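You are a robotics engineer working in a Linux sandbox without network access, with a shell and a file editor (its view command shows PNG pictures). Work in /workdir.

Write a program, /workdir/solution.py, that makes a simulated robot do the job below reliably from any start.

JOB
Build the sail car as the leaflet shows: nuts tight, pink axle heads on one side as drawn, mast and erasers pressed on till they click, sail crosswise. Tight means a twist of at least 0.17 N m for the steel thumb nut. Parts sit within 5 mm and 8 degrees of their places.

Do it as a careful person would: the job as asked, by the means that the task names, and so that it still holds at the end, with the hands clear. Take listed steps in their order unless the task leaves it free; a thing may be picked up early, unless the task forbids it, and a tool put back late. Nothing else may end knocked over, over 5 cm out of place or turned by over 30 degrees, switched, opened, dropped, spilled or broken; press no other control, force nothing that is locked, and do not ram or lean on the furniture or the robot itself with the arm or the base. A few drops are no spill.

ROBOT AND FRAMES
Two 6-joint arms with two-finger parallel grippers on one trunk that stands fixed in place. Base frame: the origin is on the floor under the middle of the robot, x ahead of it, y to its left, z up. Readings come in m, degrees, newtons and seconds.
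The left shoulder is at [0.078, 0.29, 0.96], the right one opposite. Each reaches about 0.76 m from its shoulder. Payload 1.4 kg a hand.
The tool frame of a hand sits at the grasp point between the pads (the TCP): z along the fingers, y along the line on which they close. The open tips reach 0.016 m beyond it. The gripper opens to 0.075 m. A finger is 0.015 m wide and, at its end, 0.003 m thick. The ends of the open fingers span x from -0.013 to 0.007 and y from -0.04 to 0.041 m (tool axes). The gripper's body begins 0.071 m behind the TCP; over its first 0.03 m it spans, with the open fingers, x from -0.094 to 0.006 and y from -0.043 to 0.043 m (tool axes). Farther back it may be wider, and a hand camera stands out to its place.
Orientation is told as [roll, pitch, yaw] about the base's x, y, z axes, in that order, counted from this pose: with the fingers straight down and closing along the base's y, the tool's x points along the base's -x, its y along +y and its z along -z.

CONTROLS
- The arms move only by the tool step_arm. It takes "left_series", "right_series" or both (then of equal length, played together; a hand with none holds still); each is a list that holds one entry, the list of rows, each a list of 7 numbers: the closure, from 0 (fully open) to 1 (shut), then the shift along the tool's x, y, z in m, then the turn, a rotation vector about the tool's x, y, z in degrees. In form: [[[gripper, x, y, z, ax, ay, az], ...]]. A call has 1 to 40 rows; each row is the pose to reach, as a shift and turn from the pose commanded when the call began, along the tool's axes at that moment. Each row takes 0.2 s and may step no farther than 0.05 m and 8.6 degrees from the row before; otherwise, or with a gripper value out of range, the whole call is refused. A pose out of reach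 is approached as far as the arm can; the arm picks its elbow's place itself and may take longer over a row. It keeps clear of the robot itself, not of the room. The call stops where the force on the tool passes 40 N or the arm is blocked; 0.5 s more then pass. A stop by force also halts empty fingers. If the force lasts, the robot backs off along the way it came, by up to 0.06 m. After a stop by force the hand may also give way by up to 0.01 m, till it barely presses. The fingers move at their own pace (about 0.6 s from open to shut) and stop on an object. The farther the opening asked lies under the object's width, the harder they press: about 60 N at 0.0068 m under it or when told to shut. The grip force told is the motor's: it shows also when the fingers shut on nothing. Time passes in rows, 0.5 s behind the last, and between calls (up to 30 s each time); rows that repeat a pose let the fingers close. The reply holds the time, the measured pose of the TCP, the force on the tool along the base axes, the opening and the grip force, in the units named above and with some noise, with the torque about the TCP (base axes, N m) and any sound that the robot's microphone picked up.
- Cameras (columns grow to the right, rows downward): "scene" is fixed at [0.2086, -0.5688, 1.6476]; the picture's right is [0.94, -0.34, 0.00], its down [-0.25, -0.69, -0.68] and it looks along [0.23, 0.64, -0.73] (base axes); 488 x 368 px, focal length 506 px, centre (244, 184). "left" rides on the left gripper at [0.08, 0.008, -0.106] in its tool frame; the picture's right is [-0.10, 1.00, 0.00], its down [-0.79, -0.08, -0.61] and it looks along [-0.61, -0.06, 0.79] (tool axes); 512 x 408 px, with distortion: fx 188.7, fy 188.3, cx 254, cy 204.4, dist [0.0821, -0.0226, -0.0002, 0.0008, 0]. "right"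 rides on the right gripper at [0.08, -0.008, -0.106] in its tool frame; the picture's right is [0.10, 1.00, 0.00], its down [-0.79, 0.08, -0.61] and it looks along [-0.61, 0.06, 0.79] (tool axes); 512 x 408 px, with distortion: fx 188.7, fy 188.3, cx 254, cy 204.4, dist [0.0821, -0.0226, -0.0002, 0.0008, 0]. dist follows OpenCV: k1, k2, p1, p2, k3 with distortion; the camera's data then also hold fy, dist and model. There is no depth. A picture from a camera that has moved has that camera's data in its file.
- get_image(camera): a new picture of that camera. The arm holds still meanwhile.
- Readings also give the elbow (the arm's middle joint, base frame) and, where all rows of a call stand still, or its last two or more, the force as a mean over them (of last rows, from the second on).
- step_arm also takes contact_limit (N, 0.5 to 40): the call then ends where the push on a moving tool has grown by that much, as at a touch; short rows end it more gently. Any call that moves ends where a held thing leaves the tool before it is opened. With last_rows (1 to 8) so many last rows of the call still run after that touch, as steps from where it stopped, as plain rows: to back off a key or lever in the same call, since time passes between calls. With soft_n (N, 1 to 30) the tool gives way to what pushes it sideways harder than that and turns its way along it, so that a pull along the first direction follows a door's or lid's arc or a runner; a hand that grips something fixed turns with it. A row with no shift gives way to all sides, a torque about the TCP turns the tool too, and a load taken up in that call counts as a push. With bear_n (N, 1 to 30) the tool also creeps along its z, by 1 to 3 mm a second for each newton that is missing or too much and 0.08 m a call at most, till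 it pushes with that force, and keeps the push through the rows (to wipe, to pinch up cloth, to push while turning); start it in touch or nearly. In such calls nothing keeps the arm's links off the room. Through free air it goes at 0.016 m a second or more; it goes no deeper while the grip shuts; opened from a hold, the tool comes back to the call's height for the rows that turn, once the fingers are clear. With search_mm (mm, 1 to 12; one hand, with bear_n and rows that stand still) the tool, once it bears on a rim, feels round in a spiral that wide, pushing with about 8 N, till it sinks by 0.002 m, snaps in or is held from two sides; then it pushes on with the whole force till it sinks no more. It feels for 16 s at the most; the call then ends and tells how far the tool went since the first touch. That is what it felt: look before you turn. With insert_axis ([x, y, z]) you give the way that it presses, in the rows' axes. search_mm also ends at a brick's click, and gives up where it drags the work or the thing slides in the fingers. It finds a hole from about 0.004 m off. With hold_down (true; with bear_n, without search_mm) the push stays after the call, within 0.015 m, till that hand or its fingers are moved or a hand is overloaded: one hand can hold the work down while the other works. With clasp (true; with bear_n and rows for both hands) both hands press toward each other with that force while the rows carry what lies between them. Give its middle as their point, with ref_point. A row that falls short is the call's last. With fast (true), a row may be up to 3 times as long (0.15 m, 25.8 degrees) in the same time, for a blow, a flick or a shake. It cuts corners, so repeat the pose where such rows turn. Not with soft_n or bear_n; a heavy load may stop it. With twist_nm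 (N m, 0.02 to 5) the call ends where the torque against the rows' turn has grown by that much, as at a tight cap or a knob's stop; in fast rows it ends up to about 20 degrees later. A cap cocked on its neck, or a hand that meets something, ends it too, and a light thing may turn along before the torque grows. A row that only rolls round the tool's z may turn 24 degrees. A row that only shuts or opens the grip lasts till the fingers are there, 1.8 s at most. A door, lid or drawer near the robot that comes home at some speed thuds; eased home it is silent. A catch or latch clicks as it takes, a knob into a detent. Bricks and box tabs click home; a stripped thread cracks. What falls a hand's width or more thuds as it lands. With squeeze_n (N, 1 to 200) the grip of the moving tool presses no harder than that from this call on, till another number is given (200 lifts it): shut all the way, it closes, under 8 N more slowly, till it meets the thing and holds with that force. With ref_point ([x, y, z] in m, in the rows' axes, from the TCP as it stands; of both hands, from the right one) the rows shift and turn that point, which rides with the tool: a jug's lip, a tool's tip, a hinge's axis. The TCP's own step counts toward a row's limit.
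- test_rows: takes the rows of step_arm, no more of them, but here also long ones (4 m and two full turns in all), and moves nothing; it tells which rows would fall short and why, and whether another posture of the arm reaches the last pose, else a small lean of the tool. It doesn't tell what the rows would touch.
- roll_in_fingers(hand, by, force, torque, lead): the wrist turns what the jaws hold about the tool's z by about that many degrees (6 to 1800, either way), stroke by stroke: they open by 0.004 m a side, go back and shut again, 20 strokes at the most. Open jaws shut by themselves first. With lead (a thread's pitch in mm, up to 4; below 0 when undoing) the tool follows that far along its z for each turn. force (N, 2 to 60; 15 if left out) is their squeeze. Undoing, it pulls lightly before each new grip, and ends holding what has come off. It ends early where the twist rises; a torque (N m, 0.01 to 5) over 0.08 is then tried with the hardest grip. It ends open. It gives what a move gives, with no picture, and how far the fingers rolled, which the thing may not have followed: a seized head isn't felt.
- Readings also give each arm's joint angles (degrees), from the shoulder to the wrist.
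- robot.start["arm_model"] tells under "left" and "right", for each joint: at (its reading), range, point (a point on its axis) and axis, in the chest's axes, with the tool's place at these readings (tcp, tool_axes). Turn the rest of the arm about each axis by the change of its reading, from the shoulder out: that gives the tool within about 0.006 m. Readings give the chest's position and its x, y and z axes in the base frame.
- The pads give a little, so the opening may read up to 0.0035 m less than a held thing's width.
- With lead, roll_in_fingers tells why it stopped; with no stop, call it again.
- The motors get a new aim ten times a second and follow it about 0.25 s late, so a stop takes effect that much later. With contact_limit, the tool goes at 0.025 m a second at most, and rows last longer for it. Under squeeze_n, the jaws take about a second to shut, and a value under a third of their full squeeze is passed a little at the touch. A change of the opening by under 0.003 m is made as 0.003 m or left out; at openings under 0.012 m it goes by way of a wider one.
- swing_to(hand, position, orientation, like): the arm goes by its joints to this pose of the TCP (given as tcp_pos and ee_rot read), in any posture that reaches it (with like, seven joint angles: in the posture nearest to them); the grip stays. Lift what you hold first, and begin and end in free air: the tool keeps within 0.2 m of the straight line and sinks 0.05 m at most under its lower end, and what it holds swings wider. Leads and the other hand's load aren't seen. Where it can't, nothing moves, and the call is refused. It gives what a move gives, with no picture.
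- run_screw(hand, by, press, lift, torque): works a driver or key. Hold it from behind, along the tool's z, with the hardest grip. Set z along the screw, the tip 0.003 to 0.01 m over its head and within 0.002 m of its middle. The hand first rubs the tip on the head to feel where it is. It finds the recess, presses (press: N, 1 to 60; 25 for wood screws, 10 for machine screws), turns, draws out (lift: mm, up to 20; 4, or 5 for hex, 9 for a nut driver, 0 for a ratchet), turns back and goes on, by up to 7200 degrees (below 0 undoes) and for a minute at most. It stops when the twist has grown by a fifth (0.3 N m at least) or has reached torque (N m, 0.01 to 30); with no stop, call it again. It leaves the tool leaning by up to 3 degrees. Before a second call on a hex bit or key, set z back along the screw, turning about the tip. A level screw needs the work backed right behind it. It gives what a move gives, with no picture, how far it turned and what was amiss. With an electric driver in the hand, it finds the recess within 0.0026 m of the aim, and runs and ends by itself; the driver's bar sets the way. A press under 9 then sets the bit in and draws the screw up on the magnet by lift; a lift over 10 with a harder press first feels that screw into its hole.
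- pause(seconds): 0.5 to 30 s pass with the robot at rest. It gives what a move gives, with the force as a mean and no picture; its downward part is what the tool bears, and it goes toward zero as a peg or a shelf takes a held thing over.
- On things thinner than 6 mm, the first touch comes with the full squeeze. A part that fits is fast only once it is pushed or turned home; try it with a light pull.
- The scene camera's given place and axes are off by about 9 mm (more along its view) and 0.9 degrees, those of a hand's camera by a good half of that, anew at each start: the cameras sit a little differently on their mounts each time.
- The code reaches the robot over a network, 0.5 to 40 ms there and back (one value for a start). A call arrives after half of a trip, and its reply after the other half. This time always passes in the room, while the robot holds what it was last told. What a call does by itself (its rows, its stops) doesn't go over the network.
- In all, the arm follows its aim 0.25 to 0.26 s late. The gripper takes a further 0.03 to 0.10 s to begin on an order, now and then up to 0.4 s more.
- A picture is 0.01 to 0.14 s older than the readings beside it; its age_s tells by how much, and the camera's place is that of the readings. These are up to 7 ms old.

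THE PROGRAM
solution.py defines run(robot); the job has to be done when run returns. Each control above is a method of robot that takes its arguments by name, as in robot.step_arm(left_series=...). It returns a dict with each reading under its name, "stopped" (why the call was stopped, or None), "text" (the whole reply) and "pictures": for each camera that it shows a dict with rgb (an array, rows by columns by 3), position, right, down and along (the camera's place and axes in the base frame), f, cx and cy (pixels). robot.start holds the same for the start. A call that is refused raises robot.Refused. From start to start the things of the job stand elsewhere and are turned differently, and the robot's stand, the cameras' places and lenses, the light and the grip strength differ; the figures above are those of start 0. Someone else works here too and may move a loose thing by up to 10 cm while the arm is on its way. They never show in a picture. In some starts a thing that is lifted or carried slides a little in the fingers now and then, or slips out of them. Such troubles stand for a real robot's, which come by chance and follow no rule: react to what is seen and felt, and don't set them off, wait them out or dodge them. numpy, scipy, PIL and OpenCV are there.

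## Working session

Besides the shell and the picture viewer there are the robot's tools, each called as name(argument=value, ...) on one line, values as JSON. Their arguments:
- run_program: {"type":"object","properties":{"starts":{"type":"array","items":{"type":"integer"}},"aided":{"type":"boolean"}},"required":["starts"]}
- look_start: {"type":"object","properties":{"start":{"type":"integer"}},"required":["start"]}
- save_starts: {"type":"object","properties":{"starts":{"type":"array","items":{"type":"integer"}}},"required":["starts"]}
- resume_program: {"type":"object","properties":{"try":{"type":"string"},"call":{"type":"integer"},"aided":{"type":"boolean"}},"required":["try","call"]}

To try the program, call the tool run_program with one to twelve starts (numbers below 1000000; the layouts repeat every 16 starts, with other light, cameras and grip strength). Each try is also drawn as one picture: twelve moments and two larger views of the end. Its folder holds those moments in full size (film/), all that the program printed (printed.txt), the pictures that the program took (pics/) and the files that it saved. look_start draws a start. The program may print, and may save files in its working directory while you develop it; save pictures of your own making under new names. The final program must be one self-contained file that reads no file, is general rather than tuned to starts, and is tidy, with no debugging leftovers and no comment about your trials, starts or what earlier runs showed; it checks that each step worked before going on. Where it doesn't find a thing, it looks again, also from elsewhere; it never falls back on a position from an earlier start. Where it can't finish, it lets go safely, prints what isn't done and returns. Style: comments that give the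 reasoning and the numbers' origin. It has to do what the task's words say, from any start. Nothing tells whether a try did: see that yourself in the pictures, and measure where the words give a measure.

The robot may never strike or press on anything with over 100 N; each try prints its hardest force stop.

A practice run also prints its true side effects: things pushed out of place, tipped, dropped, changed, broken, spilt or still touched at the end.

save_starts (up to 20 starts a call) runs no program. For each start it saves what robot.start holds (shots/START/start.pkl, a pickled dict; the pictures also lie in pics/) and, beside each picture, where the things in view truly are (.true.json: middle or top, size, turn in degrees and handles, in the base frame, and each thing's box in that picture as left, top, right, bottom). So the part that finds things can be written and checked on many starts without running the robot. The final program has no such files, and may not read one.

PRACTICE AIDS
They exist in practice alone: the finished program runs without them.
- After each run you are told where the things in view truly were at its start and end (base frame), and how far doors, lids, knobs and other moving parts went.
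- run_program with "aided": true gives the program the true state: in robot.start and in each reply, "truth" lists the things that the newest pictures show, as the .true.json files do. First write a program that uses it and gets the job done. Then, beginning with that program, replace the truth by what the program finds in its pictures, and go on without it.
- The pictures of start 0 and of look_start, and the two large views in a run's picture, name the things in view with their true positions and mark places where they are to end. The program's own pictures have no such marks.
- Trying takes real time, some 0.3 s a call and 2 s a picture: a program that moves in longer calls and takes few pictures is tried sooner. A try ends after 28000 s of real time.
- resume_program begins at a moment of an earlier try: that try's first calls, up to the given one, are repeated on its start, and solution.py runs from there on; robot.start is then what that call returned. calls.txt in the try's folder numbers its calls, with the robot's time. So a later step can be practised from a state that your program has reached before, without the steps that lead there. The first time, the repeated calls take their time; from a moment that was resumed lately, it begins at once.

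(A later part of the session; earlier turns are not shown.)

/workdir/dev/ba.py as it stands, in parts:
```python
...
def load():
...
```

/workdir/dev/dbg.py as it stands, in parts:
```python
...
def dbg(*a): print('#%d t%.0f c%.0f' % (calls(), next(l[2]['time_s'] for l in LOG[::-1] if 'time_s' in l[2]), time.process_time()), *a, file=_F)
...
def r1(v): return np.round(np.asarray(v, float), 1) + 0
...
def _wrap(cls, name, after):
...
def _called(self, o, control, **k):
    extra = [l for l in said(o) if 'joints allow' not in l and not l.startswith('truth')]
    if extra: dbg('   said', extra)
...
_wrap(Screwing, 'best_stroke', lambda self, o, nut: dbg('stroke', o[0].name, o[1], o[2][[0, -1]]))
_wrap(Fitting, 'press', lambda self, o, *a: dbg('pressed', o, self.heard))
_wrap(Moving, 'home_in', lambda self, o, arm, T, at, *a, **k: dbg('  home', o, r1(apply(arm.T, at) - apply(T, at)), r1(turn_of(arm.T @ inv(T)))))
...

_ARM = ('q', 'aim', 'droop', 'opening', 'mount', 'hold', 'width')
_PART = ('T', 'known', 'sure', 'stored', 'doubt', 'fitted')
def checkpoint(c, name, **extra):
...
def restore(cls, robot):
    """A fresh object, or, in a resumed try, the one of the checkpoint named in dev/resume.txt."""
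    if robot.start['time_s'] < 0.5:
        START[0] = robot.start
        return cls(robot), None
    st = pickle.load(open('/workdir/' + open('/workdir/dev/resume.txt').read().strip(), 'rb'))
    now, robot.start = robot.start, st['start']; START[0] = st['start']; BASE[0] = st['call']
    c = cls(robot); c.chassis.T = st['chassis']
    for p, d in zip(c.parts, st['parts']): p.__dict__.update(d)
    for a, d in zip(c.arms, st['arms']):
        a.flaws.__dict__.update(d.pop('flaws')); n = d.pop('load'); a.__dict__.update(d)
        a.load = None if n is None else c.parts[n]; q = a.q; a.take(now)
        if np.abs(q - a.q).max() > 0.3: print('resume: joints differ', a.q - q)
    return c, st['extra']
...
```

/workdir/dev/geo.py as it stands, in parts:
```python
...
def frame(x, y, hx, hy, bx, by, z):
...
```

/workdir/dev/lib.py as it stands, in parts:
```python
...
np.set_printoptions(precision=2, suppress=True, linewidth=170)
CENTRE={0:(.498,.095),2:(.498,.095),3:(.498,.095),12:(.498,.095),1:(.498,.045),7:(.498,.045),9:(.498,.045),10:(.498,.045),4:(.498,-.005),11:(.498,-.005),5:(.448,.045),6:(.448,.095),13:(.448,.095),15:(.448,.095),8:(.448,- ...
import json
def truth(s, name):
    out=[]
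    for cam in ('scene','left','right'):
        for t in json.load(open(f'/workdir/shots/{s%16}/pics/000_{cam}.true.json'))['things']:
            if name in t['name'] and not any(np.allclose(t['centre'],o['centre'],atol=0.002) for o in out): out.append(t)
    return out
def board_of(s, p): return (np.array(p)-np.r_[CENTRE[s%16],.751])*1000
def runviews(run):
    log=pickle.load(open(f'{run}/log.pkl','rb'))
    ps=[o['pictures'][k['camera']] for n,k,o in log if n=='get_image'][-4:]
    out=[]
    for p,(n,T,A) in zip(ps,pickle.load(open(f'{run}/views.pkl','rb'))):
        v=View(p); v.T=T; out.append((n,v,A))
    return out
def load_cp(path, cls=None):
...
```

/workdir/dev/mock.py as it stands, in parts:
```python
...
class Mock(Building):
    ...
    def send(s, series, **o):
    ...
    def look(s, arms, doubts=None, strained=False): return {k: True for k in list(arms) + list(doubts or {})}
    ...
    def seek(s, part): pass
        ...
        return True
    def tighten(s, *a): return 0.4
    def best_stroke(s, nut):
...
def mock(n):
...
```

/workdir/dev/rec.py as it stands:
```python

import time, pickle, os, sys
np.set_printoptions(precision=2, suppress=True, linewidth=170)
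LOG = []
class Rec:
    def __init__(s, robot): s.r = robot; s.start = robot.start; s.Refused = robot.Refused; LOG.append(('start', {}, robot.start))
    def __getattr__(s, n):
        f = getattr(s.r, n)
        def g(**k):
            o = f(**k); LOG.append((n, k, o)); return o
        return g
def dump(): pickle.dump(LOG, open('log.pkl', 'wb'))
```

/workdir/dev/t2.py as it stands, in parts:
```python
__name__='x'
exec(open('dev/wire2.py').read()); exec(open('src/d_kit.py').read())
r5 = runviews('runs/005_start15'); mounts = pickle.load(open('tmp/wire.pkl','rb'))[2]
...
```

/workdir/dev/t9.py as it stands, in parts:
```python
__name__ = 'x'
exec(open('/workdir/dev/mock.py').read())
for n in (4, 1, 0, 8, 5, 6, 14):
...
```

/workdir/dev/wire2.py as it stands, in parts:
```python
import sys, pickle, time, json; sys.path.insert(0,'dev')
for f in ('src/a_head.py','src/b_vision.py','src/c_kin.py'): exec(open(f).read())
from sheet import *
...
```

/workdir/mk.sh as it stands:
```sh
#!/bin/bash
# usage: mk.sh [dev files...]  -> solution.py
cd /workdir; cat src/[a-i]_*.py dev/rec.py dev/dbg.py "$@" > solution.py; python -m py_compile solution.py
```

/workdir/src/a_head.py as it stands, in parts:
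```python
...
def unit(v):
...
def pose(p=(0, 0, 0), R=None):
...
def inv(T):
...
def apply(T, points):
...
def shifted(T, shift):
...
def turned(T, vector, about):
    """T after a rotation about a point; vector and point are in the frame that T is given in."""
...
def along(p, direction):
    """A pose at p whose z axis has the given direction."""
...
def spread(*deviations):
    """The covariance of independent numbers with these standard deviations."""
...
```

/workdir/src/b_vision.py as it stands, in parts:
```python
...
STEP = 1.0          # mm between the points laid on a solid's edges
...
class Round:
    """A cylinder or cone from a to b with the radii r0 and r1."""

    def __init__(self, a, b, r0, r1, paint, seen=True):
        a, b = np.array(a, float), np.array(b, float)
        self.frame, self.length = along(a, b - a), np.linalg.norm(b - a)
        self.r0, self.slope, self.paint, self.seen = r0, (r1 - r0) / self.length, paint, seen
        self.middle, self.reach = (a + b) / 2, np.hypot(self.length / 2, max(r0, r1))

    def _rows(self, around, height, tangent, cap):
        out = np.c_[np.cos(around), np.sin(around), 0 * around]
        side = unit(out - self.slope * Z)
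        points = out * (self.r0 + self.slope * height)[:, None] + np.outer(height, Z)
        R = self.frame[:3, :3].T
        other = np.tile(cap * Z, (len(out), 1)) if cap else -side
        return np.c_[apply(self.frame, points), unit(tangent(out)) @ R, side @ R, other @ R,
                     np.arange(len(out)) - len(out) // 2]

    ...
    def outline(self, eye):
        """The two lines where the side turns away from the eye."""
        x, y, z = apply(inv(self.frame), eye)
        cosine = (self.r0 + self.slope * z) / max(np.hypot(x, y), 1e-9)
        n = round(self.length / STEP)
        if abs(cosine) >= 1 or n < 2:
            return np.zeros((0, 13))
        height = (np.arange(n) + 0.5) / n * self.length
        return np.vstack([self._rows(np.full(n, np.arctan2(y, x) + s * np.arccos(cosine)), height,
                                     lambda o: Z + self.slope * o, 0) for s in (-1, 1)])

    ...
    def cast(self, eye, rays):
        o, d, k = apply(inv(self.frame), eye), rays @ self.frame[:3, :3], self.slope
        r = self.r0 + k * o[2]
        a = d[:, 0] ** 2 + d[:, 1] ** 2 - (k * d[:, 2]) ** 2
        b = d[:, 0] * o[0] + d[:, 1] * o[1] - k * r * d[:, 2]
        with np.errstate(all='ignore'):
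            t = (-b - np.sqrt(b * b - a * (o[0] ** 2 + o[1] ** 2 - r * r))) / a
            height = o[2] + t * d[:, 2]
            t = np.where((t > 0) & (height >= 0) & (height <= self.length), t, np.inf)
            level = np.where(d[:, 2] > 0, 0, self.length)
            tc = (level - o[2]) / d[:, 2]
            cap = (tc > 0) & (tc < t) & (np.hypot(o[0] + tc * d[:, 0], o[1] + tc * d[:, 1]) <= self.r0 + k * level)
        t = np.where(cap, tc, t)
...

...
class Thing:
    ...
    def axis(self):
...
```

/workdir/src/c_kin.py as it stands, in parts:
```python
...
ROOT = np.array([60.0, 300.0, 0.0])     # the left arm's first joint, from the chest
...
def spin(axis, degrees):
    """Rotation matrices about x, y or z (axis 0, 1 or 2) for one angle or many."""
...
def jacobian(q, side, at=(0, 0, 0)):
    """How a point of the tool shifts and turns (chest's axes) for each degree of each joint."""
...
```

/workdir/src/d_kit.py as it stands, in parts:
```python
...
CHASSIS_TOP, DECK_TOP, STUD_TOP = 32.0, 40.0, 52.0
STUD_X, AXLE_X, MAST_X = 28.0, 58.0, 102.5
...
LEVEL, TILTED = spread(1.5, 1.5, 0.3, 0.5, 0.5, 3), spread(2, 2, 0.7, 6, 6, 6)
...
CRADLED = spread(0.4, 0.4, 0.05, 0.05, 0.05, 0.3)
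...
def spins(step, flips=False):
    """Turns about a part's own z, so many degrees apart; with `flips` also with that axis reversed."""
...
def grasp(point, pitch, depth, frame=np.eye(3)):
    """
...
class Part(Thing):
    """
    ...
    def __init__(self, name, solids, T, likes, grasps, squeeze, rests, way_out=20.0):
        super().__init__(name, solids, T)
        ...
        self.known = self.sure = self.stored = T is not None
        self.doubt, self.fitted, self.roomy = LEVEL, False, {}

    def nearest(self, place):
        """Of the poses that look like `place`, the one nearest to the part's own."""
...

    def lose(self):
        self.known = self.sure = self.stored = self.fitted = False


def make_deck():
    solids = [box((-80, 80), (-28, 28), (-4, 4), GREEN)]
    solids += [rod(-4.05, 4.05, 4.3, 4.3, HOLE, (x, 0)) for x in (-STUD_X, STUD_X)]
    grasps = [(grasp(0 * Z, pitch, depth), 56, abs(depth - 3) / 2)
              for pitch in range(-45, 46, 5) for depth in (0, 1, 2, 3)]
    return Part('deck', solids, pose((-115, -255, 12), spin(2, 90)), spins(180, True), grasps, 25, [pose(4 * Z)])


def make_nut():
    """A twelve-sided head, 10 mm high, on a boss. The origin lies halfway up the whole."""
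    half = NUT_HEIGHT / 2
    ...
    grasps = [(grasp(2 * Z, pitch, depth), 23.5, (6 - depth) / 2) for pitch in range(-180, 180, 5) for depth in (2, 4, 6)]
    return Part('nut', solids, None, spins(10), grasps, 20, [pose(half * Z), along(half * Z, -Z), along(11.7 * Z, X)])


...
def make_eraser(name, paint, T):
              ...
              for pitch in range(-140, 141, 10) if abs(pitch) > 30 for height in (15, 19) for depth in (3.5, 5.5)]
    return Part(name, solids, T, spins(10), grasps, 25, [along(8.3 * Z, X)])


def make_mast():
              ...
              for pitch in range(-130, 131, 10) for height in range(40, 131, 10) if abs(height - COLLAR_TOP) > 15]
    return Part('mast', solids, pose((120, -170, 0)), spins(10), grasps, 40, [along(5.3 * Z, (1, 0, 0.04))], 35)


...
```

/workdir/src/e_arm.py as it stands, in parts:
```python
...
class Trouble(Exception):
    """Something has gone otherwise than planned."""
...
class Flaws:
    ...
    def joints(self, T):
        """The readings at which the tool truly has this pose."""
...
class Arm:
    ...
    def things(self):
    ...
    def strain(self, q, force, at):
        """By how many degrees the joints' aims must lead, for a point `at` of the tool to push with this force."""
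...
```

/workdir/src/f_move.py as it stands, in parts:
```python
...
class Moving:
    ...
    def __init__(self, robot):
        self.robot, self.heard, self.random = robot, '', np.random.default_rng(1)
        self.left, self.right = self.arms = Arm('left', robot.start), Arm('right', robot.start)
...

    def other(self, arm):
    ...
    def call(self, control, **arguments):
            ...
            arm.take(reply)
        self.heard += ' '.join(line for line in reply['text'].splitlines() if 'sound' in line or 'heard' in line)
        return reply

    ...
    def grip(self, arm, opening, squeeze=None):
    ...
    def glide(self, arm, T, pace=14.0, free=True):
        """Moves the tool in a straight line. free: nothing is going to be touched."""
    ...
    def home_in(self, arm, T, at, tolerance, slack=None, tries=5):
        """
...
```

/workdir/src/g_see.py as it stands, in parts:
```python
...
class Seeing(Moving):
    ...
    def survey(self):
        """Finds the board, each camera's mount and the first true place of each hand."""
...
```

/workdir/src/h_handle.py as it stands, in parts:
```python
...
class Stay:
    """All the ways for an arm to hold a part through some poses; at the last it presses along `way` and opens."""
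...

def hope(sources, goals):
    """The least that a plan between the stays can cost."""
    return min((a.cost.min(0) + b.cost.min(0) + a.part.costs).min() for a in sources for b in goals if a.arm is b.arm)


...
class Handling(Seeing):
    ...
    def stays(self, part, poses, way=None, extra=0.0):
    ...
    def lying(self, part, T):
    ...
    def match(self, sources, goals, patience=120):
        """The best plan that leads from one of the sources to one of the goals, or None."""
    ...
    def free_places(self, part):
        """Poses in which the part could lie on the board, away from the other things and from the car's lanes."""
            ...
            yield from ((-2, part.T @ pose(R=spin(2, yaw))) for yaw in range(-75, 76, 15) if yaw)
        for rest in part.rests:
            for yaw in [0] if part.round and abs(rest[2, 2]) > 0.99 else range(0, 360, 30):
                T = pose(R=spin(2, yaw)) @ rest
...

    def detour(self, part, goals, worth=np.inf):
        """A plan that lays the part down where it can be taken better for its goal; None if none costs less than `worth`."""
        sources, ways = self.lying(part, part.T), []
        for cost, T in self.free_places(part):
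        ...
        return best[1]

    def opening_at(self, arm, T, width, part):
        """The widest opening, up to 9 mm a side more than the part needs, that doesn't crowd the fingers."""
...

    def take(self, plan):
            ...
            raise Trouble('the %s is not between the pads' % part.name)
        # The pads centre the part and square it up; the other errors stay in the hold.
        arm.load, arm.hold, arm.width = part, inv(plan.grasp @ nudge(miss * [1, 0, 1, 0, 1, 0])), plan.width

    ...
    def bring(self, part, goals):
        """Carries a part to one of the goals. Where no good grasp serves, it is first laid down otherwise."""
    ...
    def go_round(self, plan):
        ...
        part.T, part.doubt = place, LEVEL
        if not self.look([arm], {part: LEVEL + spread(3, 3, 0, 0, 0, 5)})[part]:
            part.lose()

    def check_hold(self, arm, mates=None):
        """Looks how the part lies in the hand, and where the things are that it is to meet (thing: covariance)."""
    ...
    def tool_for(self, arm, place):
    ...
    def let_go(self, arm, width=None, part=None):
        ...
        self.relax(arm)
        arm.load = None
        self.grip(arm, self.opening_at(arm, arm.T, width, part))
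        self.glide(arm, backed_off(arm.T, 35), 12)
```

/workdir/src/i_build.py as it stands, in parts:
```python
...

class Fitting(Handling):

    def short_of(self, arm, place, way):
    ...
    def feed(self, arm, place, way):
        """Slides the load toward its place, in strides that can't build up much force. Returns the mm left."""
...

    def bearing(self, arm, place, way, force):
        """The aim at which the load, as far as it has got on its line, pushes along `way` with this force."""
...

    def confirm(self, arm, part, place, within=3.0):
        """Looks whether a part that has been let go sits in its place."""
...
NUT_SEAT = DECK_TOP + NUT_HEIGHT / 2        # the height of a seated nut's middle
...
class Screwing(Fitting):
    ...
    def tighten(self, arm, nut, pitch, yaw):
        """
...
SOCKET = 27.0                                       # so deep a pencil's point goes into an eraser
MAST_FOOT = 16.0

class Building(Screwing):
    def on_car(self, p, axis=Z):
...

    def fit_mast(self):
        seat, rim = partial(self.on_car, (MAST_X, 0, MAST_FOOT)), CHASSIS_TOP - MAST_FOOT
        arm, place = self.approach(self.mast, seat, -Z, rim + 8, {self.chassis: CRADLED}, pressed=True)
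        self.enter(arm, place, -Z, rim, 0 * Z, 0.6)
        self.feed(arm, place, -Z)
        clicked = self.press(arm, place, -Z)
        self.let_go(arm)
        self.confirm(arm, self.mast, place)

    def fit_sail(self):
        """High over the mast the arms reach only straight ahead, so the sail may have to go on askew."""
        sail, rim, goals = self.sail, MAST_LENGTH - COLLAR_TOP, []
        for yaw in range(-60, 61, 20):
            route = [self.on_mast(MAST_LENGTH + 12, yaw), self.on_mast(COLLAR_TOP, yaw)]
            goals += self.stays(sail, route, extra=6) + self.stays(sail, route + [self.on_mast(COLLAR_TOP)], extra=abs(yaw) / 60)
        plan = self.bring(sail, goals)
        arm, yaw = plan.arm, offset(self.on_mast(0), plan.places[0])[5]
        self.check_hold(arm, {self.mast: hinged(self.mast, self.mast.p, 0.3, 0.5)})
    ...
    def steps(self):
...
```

```bash
cd /workdir && python - <<'E'
import re
def sub(path, a, b, n=1):
    s=open(path).read(); assert s.count(a)>=1, (path,a); s=s.replace(a,b) if n==0 else s.replace(a,b,n); open(path,'w').write(s)
V='src/b_vision.py'
sub(V,'''    """A cylinder or cone from a to b with the radii r0 and r1."""''','''    """A cylinder or cone from a to b with the radii r0 and r1. `scale` squashes it along its own axes."""''')
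sub(V,'''        self.middle, self.reach = (a + b) / 2, np.hypot(self.length / 2, max(r0, r1))
''','''        self.middle, self.reach, self.scale = (a + b) / 2, np.hypot(self.length / 2, max(r0, r1)), np.ones(3)
''')
sub(V,'''        side = unit(out - self.slope * Z)
        points = out * (self.r0 + self.slope * height)[:, None] + np.outer(height, Z)
''','''        side = unit(out / self.scale - self.slope * Z)
        points = out * self.scale * (self.r0 + self.slope * height)[:, None] + np.outer(height, Z)
''')
sub(V,'unit(tangent(out)) @ R','unit(tangent(out) * self.scale) @ R')
sub(V,'''        x, y, z = apply(inv(self.frame), eye)
        cosine''','''        x, y, z = apply(inv(self.frame), eye) / self.scale
        cosine''')
sub(V,'o, d, k = apply(inv(self.frame), eye), rays @ self.frame[:3, :3], self.slope','o, d, k = apply(inv(self.frame), eye) / self.scale, rays @ self.frame[:3, :3] / self.scale, self.slope')
K='src/d_kit.py'
sub(K,'''        self.doubt, self.fitted, self.roomy = LEVEL, False, {}
''','''        self.doubt, self.fitted, self.roomy, self.leans = LEVEL, False, {}, []
''')
sub(K,'''    def lose(self):
        self.known = self.sure = self.stored = self.fitted = False
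''','''    def lose(self):
        self.known = self.sure = self.stored = self.fitted = False

    def squash(self, share):
        """Shows the part as it looks when the pads, which close along its y, leave it this share of its width."""


class Eraser(Part):

    def squash(self, share):
        self._edges = None
        for solid in self.solids:
            solid.scale = np.array([1, min(share, 1), 1])
''')
sub(K,'return Part(name, solids, T, spins(10), grasps, 25, [along(8.3 * Z, X)])','return Eraser(name, solids, T, spins(10), grasps, 12, [along(8.3 * Z, X)])')
sub(K,'''    return Part('nut', solids, None, spins(10), grasps, 20, [pose(half * Z), along(half * Z, -Z), along(11.7 * Z, X)])
''','''    # One that lies on its head is turned over in two goes, by way of its side. For that the hand has to lean far
    # over, and so to take it high up. Let go 12 degrees short of its side, it falls onto it.
    grasps += [(grasp(-1 * Z, s * pitch, 2), 23.5, 3) for pitch in range(125, 160, 5) for s in (-1, 1)]
    nut = Part('nut', solids, None, spins(10), grasps, 20, [pose(half * Z), along(half * Z, -Z), along(11.7 * Z, X)])
    nut.leans = [pose(13 * Z, spin(1, 102))]
    return nut
''')
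sub(K,"grasps, 40, [along(5.3 * Z, (1, 0, 0.04))], 35)","grasps, 60, [along(5.3 * Z, (1, 0, 0.04))], 35)")
M='src/f_move.py'
sub(M,'''self.robot, self.heard, self.random = robot, '', np.random.default_rng(1)''','''self.robot, self.clicks, self.random = robot, 0, np.random.default_rng(1)''')
sub(M,'''        self.heard += ' '.join(line for line in reply['text'].splitlines() if 'sound' in line or 'heard' in line)
''','''        self.clicks += any(line.startswith('heard') and ('snap' in line or 'click' in line) for line in reply['text'].splitlines())
''')
H='src/h_handle.py'
sub(H,'''def hope(sources, goals):
    """The least that a plan between the stays can cost."""
    return min((a.cost.min(0) + b.cost.min(0) + a.part.costs).min() for a in sources for b in goals if a.arm is b.arm)
''','''def outlook(stays):
    """The least that each grasp can cost the left and the right arm in any of the stays; half its own cost included."""
    never = [np.full(len(stays[0].part.costs), np.inf)]
    return np.array([np.min(never + [stay.cost.min(0) + stay.part.costs / 2 for stay in stays if stay.arm.side == side], 0)
                     for side in (1, -1)])
''')
sub(H,'for rest in part.rests:\n            for yaw in [0]','for rest in part.rests + part.leans:\n            for yaw in [0]')
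s=open(H).read()
a=s.index("        sources, ways = self.lying(part, part.T), []"); b=s.index("    def opening_at")
s=s[:a]+'''        sources, (costs, places) = self.lying(part, part.T), zip(*self.free_places(part))
        rests = np.array([outlook(self.lying(part, T)) for T in places])
        direct = (rests + outlook(goals)).min((1, 2))
        # A place that doesn't lead to the goal may still lead to another one that does.
        onward = np.array([20 + min((costs + direct + (rests + rest).min((1, 2))).min(), 80 + 20 * self.random.random())
                           for rest in rests])
        least = costs + (rests + outlook(sources)).min((1, 2)) + np.minimum(direct, onward)
        best = worth, None
        for i in np.argsort(least)[:25]:
            if least[i] + 1 < best[0]:
                rest = self.lying(part, places[i])
                first = self.match(sources, rest, 40)
                second = first and self.match(rest, goals, 40)
                if first:
                    best = min(best, (costs[i] + first.cost + (second.cost if second else onward[i] + 10), first),
                               key=lambda way: way[0])
        return best[1]

'''+s[b:]
open(H,'w').write(s)
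sub(H,'''        # The pads centre the part and square it up; the other errors stay in the hold.
''','''        part.squash(arm.gap / plan.width)
        # The pads centre the part and square it up; the other errors stay in the hold.
''')
sub(H,'''        arm.load = None
        self.grip(arm, self.opening_at''','''        arm.load = None
        part.squash(1)
        self.grip(arm, self.opening_at''')
sub(H,"if not self.look([arm], {part: LEVEL + spread(3, 3, 0, 0, 0, 5)})[part]:","if not self.look([arm], {part: TILTED + spread(2, 2, 0, 0, 0, 0)})[part]:")
B='src/i_build.py'
s=open(B).read()
a=s.index("    def bearing(self"); b=s.index("    def confirm")
s=s[:a]+'''    def lean(self, pushes):
        """Plays rows of (place, force) for each arm: its load is taken to that place and pushes with that force."""
        series = {}
        for arm, rows in pushes.items():
            postures = [arm.flaws.joints(self.tool_for(arm, place)) for place, _ in rows]
            series[arm] = [q + arm.droop + arm.strain(q, force, arm.hold[:3, 3]) for q, (_, force) in zip(postures, rows)]
        self.send(series)

    def press(self, arm, place, way, backing=None):
        """
        Presses harder each time, and tells whether it has clicked. backing: the place of the other hand's load,
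        which pushes back 4 N harder. A call ends as blocked if the tool is left 0.1 m short of its aim, or ever
        0.2 m, and the soft arm needs up to 9 mm a newton: so each press eases off again within its call.
        """
        clicks, pushers = self.clicks, {arm: (place, way, 0)}
        if backing is not None:
            pushers[self.other(arm)] = backing, -way, 4
        most = min(190 / np.linalg.norm(jacobian(each.q, each.side)[:3] @ each.strain(each.q, way, each.hold[:3, 3])) - more
                   for each, (_, _, more) in pushers.items())
        for peak in np.minimum((13, 18, 23, 28), most):
            shares = np.r_[np.linspace(0, 1, int(peak / 2.5))[1:], np.ones(5), np.linspace(1, 0.05, int(peak / 2.5))]
            self.lean({each: [(shifted(T, -self.short_of(each, T, d) * d), share * (peak + more) * d) for share in shares]
                       for each, (T, d, more) in pushers.items()})
            if self.clicks > clicks:
                return True
        return False

    def hook_in(self, arm, place, rim, toward):
        """
        The mast's flat foot has 0.4 mm of play, less than the arm can aim. Leaning toward a side, its low edge
        dips into the hole from 3 mm off, and is centred as it is slid against that side. Then it is set upright.
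        """
        for attempt in range(8):
            aside = np.cross(Z, toward) * (0, 0, 1, -1, 0, 2, -2, 0)[attempt]
            def at(ahead, up, lean):
                foot = shifted(place, aside + ahead * toward + (rim + up) * Z)
                return turned(foot, lean * np.cross(Z, toward), foot[:3, 3])
            self.glide(arm, self.tool_for(arm, at(-2.5, 5, LEAN)), 9, free=not attempt)
            self.check_hold(arm)
            self.home_in(arm, self.tool_for(arm, at(-2.5, 3.5, LEAN)), arm.hold[:3, 3], 0.7, toward, 4)
            rows = [(at(-2.5, up, LEAN), 0 * Z) for up in (2, 0.5)] + [(at(-2.5, 0, LEAN), -2 * Z)] * 2
            rows += [(at(ahead, -1, LEAN), 0.2 * (ahead + 3) * toward - 2.5 * Z) for ahead in (-1.5, -0.5, 0.5, 1.5, 2.5, 2.5)]
            rows += [(at(0, -2, share * LEAN), share * toward - 3 * Z) for share in (0.8, 0.6, 0.4, 0.2, 0, 0)]
            self.lean({arm: rows})
            if self.short_of(arm, place, -Z) < rim - 4:
                return
        raise Trouble('the mast does not go into its hole')

'''+s[b:]
s=s.replace('''class Fitting(Handling):
''','''LEAN = 10.0     # degrees


class Fitting(Handling):
''')
a=s.index("    def fit_mast(self)"); b=s.index("    def fit_sail")
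s=s[:a]+'''    def fit_mast(self):
        seat, rim, goals = partial(self.on_car, (MAST_X, 0, MAST_FOOT)), CHASSIS_TOP - MAST_FOOT, []
        for arm, side in itertools.product(self.arms, (1, -1)):
            toward = side * unit((seat()[:3, 3] - apply(arm.flaws.base, ROOT * [1, arm.side, 1])) * [1, 1, 0])
            above = shifted(seat(), (rim + 8) * Z)
            goals.append(Stay(arm, self.mast, [turned(above, LEAN * np.cross(Z, toward), above[:3, 3]), seat()], -Z))
        plan = self.bring(self.mast, goals)
        arm = plan.arm
        self.check_hold(arm, {self.chassis: CRADLED})
        place = self.mast.nearest(seat())
        self.hook_in(arm, place, rim, unit(plan.places[0][:3, 2] * [1, 1, 0]))
        self.feed(arm, place, -Z)
        clicked = self.press(arm, place, -Z)
        self.let_go(arm)
        self.confirm(arm, self.mast, place)

'''+s[b:]
s=s.replace('MAST_FOOT = 16.0','MAST_FOOT = 17.0')
open(B,'w').write(s)
D='dev/dbg.py'
sub(D,"dbg('pressed', o, self.heard)","dbg('pressed', o)")
sub(D,"if 'joints allow' not in l and not l.startswith('truth')]","if 'joints allow' not in l and not l.startswith(('truth', 'stops so far'))]")
sub(D,"_ARM = (",'''CENTRE={0:(.498,.095),2:(.498,.095),3:(.498,.095),12:(.498,.095),1:(.498,.045),7:(.498,.045),9:(.498,.045),10:(.498,.045),4:(.498,-.005),11:(.498,-.005),5:(.448,.045),6:(.448,.095),13:(.448,.095),15:(.448,.095),8:(.448,-.005),14:(.448,.145)}
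import re
def my_start():
    m = re.findall(r'start(\\d+)', os.getcwd()); return int(m[-1]) if m else None
def tr(c, cameras, *names, near=None):
    """Aided runs only: logs the truth of the named things."""
    if not AIDED[0]: return
    seen = []
    for cam in cameras:
        for t in c.robot.get_image(camera=cam).get('truth', []):
            p = (np.array(t['centre']) - np.r_[CENTRE[my_start() % 16], .751]) * 1000
            s = '%s %s y%s t%s' % (t['name'].split()[-1], np.round(p).astype(int), t.get('yaw'), t.get('tilt'))
            if any(n in t['name'] for n in names) and s not in seen and (near is None or near(p)): seen.append(s)
    dbg('   TRUTH', ' | '.join(seen))
AIDED = [False]
_ARM = (''')
sub(D,"    if robot.start['time_s'] < 0.5:","    AIDED[0] = 'truth' in robot.start\n    if robot.start['time_s'] < 0.5:")
s=open('dev/mock.py').read()
s=s.replace("    def tighten(s, *a)","    def hook_in(s, arm, place, rim, toward): s.glide(arm, s.tool_for(arm, place)); print('    toward', toward)\n    def tighten(s, *a)")
open('dev/mock.py','w').write(s)
E
cat > dev/t11.py <<'E'
exec(open('/workdir/dev/lib.py').read())
c = load_cp('runs/014_start29/cp_0.pkl')
nut = min(c.nuts, key=lambda n: n.p[0])
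seat = c.on_car((-28, 0, NUT_SEAT + 6))
goals = c.stays(nut, [shifted(seat, 13 * Z), seat])
for _ in range(4):
    t = time.process_time()
    p = c.match(c.lying(nut, nut.T), goals) or c.detour(nut, goals)
    print(p.arm.name, '%.1f' % p.cost, (nut.T @ p.like @ p.grasp)[:3, 2], (p.places[-1] @ p.grasp)[:3, 2], p.places[-1][:3, 3], p.places[-1][:3, 2], time.process_time() - t)
    nut.T = p.places[-1]
    if nut.p[2] > 30: break
    if abs(nut.axis[2]) < 0.5: nut.T = along(nut.p * [1, 1, 0] + 11.7 * Z, nut.axis * [1, 1, 0])
E
timeout 300 python dev/t11.py; timeout 250 python dev/mock.py "[0,4,8,14]" mast | grep -A3 -E "LAYOUT|FAIL|mast (left|right)" | cut -c1-200 | grep -v "^--"
```

```text
left 4.3 [-0.07  0.42 -0.91] [ 0.66  0.46 -0.6 ] [-130.   60.   13.] [ 0.85  0.49 -0.21] 8.681230113
left 0.3 [-0.43 -0.25 -0.87] [ 0.85 -0.15 -0.5 ] [-27.85  -0.07  52.99] [-0. -0.  1.] 0.0572994480000002
LAYOUT 0 (0.498, 0.095)
    stroke left 0 230
    stroke left 10 210
    press deg/N 0.76 0.61
    mast right cost 7.1 src z[ 0.81  0.3  -0.5 ] dst z[ 0.66  0.56 -0.5 ] at [102.   0.  17.] q[35. 58. 67. -5. 86. -2.] g [-3.  0. 81.]
    toward [-0.81 -0.59  0.  ]
    press deg/N 1.08 False
  mast cpu 0.8 sim 20
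LAYOUT 4 (0.498, -0.005)
    stroke right 10 210
    stroke right 35 130
    press deg/N 0.62 0.58
    mast right cost 4.6 src z[ 0.63  0.11 -0.77] dst z[ 0.56  0.32 -0.77] at [102.   0.  17.] q[28. 58. 55. 27. 89. -1.] g [-3.  0. 82.]
    toward [-0.88 -0.48  0.  ]
    press deg/N 0.71 False
  mast cpu 0.8 sim 20
LAYOUT 8 (0.448, -0.005)
    stroke right 0 220
    stroke right 10 210
    press deg/N 0.61 0.75
    mast right cost 4.3 src z[ 0.49  0.09 -0.87] dst z[ 0.43  0.25 -0.87] at [102.   0.  17.] q[31. 55. 53. 42. 91.  1.] g [-2.  0. 93.]
    toward [-0.86 -0.52  0.  ]
    press deg/N 0.5 False
  mast cpu 0.6 sim 19
LAYOUT 14 (0.448, 0.145)
    stroke left 0 230
    stroke left 0 220
    press deg/N 0.71 0.59
    mast left cost 4.3 src z[ 0.56 -0.32 -0.77] dst z[ 0.6  -0.22 -0.77] at [102.   0.  17.] q[17. 34. 97.  9. 88. -2.] g [-3.  0. 82.]
    toward [ 0.95 -0.3   0.  ]
    press deg/N 0.7 False
  mast cpu 1.1 sim 20
```

```bash
cd /workdir && cat > dev/e10.py <<'E'
import traceback
def run(robot):
    robot = Rec(robot)
    try:
        c, extra = restore(Building, robot)
        jobs = JOBS[my_start()]
        if extra is None:
            c.survey()
            for p in c.nuts * ('nut' in jobs) + [c.cap]: c.seek(p)
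            checkpoint(c, 'found', step=-1)
        for i, (name, step) in enumerate(c.steps()):
            if name in jobs and i > (extra['step'] if extra else -1):
                dbg('=== STEP', i, name)
                step()
                tr(c, ['scene'], *NAMES[name])
                checkpoint(c, '%d' % i, step=i)
        print('done')
    except Exception as e:
        dbg(traceback.format_exc()[-700:]); print('FAILED', repr(e))
        for a in c.arms: robot.get_image(camera=a.name)
    finally:
        dump()
NAMES = dict(deck=['deck'], nut=['nut'], clear=['orange'], wheel=['wheel'], axle=['axle'], hub=['hub', 'axle'], mast=['mast p', 'chassis'], sail=['card'], square=['card'], cap=['orange', 'mast p', 'card'])
def _pt(self, o, arm, *a, **k): tr(self, [arm.name], arm.load.name.split()[0][:4], 'chassis')
_wrap(Fitting, 'press', _pt); _wrap(Fitting, 'feed', _pt); _wrap(Fitting, 'hook_in', _pt); _wrap(Fitting, 'enter', _pt)
NUTS, LOW, TOP = ('deck', 'nut'), ('deck', 'clear', 'wheel', 'axle', 'hub'), ('mast', 'sail', 'square', 'cap')
JOBS = {29: NUTS, 20: LOW, 16: TOP, 24: TOP, 30: TOP}
E
./mk.sh dev/e10.py
```

```text
(no output)
```

run_program(starts=[29,16,24], aided=true)

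```text
start 29: the program ran to its end; ended at 92 s after 56 calls; force stops 0; side effects: car nut1 is still touched; picture: runs/018_start29/film.png
truly, at the start (base frame, m): yellow axle pencil middle [0.328, 0.335, 0.768], turned -13.0 degrees; blue car wheel middle [0.448, 0.285, 0.776], turned 0.0 degrees; blue car wheel middle [0.423, -0.095, 0.776], turned 0.0 degrees; yellow axle pencil middle [0.568, 0.335, 0.768], turned -13.0 degrees; blue car wheel middle [0.448, 0.365, 0.776], turned 0.0 degrees; blue car wheel middle [0.423, -0.175, 0.776], turned 0.0 degrees; green car deck middle [0.333, -0.16, 0.763], turned 0.0 degrees; striped card sail middle [0.568, -0.18, 0.788], turned -90.0 degrees; white hub eraser middle [0.498, -0.095, 0.759], turned 90.0 degrees; white hub eraser middle [0.498, -0.175, 0.759], turned 90.0 degrees; steel thumb nut middle [0.301, 0.022, 0.758], turned -169.0 degrees; steel thumb nut middle [0.267, 0.119, 0.747], turned -119.0 degrees; purple mast pencil middle [0.568, -0.075, 0.832], turned -90.0 degrees; orange mast eraser middle [0.611, 0.068, 0.754], turned 14.0 degrees; car chassis middle [0.465, 0.095, 0.784], turned -90.0 degrees; sail car kit board middle [0.448, 0.095, 0.759], turned -90.0 degrees
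truly, at the end (base frame, m): yellow axle pencil middle [0.328, 0.335, 0.768], turned -13.0 degrees; blue car wheel middle [0.448, 0.285, 0.776], turned 0.0 degrees; blue car wheel middle [0.423, -0.095, 0.776], turned 0.0 degrees; yellow axle pencil middle [0.568, 0.335, 0.768], turned -13.0 degrees; blue car wheel middle [0.448, 0.365, 0.776], turned 0.0 degrees; blue car wheel middle [0.423, -0.175, 0.776], turned 0.0 degrees; green car deck middle [0.448, 0.096, 0.787], turned 90.0 degrees; striped card sail middle [0.568, -0.18, 0.788], turned -90.0 degrees; white hub eraser middle [0.498, -0.095, 0.759], turned 90.0 degrees; white hub eraser middle [0.498, -0.175, 0.759], turned 90.0 degrees; steel thumb nut middle [0.301, 0.022, 0.758], turned -169.0 degrees; steel thumb nut middle [0.268, 0.118, 0.765], turned -119.0 degrees; purple mast pencil middle [0.568, -0.075, 0.832], turned -90.0 degrees; orange mast eraser middle [0.611, 0.068, 0.754], turned 14.0 degrees; sail car kit board middle [0.448, 0.095, 0.759], turned -90.0 degrees; car chassis middle [0.466, 0.095, 0.784], turned -90.0 degrees
FAILED NoWay('no free way for the left hand')

start 16: the program ran to its end; ended at 128 s after 96 calls; force stops 0; side effects: none; picture: runs/018_start16/film.png
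truly, at the start (base frame, m): yellow axle pencil middle [0.378, 0.335, 0.768], turned -13.0 degrees; blue car wheel middle [0.498, 0.285, 0.776], turned 0.0 degrees; blue car wheel middle [0.473, -0.095, 0.776], turned 0.0 degrees; yellow axle pencil middle [0.618, 0.335, 0.768], turned -13.0 degrees; blue car wheel middle [0.498, 0.365, 0.776], turned 0.0 degrees; blue car wheel middle [0.473, -0.175, 0.776], turned 0.0 degrees; green car deck middle [0.383, -0.16, 0.763], turned 0.0 degrees; striped card sail middle [0.618, -0.18, 0.788], turned -90.0 degrees; white hub eraser middle [0.548, -0.095, 0.759], turned 90.0 degrees; white hub eraser middle [0.548, -0.175, 0.759], turned 90.0 degrees; steel thumb nut middle [0.357, 0.118, 0.758], turned -87.0 degrees; steel thumb nut middle [0.339, 0.057, 0.752], turned 176.0 degrees; purple mast pencil middle [0.618, -0.075, 0.832], turned -90.0 degrees; orange mast eraser middle [0.483, 0.02, 0.759], turned 169.0 degrees; car chassis middle [0.515, 0.095, 0.784], turned -90.0 degrees; sail car kit board middle [0.498, 0.095, 0.759], turned -90.0 degrees
truly, at the end (base frame, m): yellow axle pencil middle [0.378, 0.335, 0.768], turned -13.0 degrees; blue car wheel middle [0.498, 0.285, 0.776], turned 0.0 degrees; blue car wheel middle [0.473, -0.095, 0.776], turned 0.0 degrees; yellow axle pencil middle [0.618, 0.335, 0.768], turned -13.0 degrees; blue car wheel middle [0.498, 0.365, 0.776], turned 0.0 degrees; blue car wheel middle [0.473, -0.175, 0.776], turned 0.0 degrees; green car deck middle [0.383, -0.16, 0.763], turned 0.0 degrees; striped card sail middle [0.601, 0.095, 0.866], turned -92.0 degrees; white hub eraser middle [0.548, -0.095, 0.759], turned 90.0 degrees; white hub eraser middle [0.548,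 -0.175, 0.759], turned 90.0 degrees; steel thumb nut middle [0.357, 0.118, 0.758], turned -87.0 degrees; steel thumb nut middle [0.339, 0.057, 0.751], turned 176.0 degrees; purple mast pencil middle [0.601, 0.096, 0.849], turned -91.0 degrees; orange mast eraser middle [0.601, 0.096, 0.923], turned -140.0 degrees; car chassis middle [0.516, 0.095, 0.784], turned -90.0 degrees; sail car kit board middle [0.498, 0.095, 0.759], turned -90.0 degrees
done

start 24: the program ran to its end; ended at 140 s after 105 calls; force stops 0; side effects: none; picture: runs/018_start24/film.png
truly, at the start (base frame, m): yellow axle pencil middle [0.328, 0.235, 0.768], turned -12.0 degrees; blue car wheel middle [0.448, 0.185, 0.776], turned 0.0 degrees; blue car wheel middle [0.423, -0.195, 0.776], turned 0.0 degrees; yellow axle pencil middle [0.568, 0.235, 0.768], turned -12.0 degrees; blue car wheel middle [0.448, 0.265, 0.776], turned 0.0 degrees; blue car wheel middle [0.423, -0.275, 0.776], turned 0.0 degrees; green car deck middle [0.333, -0.26, 0.763], turned 0.0 degrees; striped card sail middle [0.568, -0.28, 0.788], turned -90.0 degrees; white hub eraser middle [0.498, -0.195, 0.759], turned 90.0 degrees; white hub eraser middle [0.498, -0.275, 0.759], turned 90.0 degrees; steel thumb nut middle [0.303, 0.077, 0.758], turned 131.0 degrees; steel thumb nut middle [0.323, -0.12, 0.758], turned 90.0 degrees; purple mast pencil middle [0.568, -0.175, 0.832], turned -90.0 degrees; orange mast eraser middle [0.546, 0.073, 0.759], turned 158.0 degrees; car chassis middle [0.465, -0.005, 0.784], turned -90.0 degrees; sail car kit board middle [0.448, -0.005, 0.759], turned -90.0 degrees
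truly, at the end (base frame, m): yellow axle pencil middle [0.328, 0.235, 0.768], turned -13.0 degrees; blue car wheel middle [0.448, 0.185, 0.776], turned 0.0 degrees; blue car wheel middle [0.423, -0.195, 0.776], turned 0.0 degrees; yellow axle pencil middle [0.568, 0.235, 0.768], turned -13.0 degrees; blue car wheel middle [0.448, 0.265, 0.776], turned 0.0 degrees; blue car wheel middle [0.423, -0.275, 0.776], turned 0.0 degrees; green car deck middle [0.333, -0.26, 0.763], turned 0.0 degrees; striped card sail middle [0.551, -0.006, 0.866], turned -90.0 degrees; white hub eraser middle [0.498, -0.195, 0.759], turned 90.0 degrees; white hub eraser middle [0.498, -0.275, 0.759], turned 90.0 degrees; steel thumb nut middle [0.303, 0.077, 0.758], turned 132.0 degrees; steel thumb nut middle [0.323, -0.12, 0.758], turned 90.0 degrees; purple mast pencil middle [0.551, -0.006, 0.849], turned -72.0 degrees; orange mast eraser middle [0.551, -0.006, 0.923], turned 150.0 degrees; car chassis middle [0.466, -0.005, 0.784], turned -91.0 degrees; sail car kit board middle [0.448, -0.005, 0.759], turned -90.0 degrees
done
```

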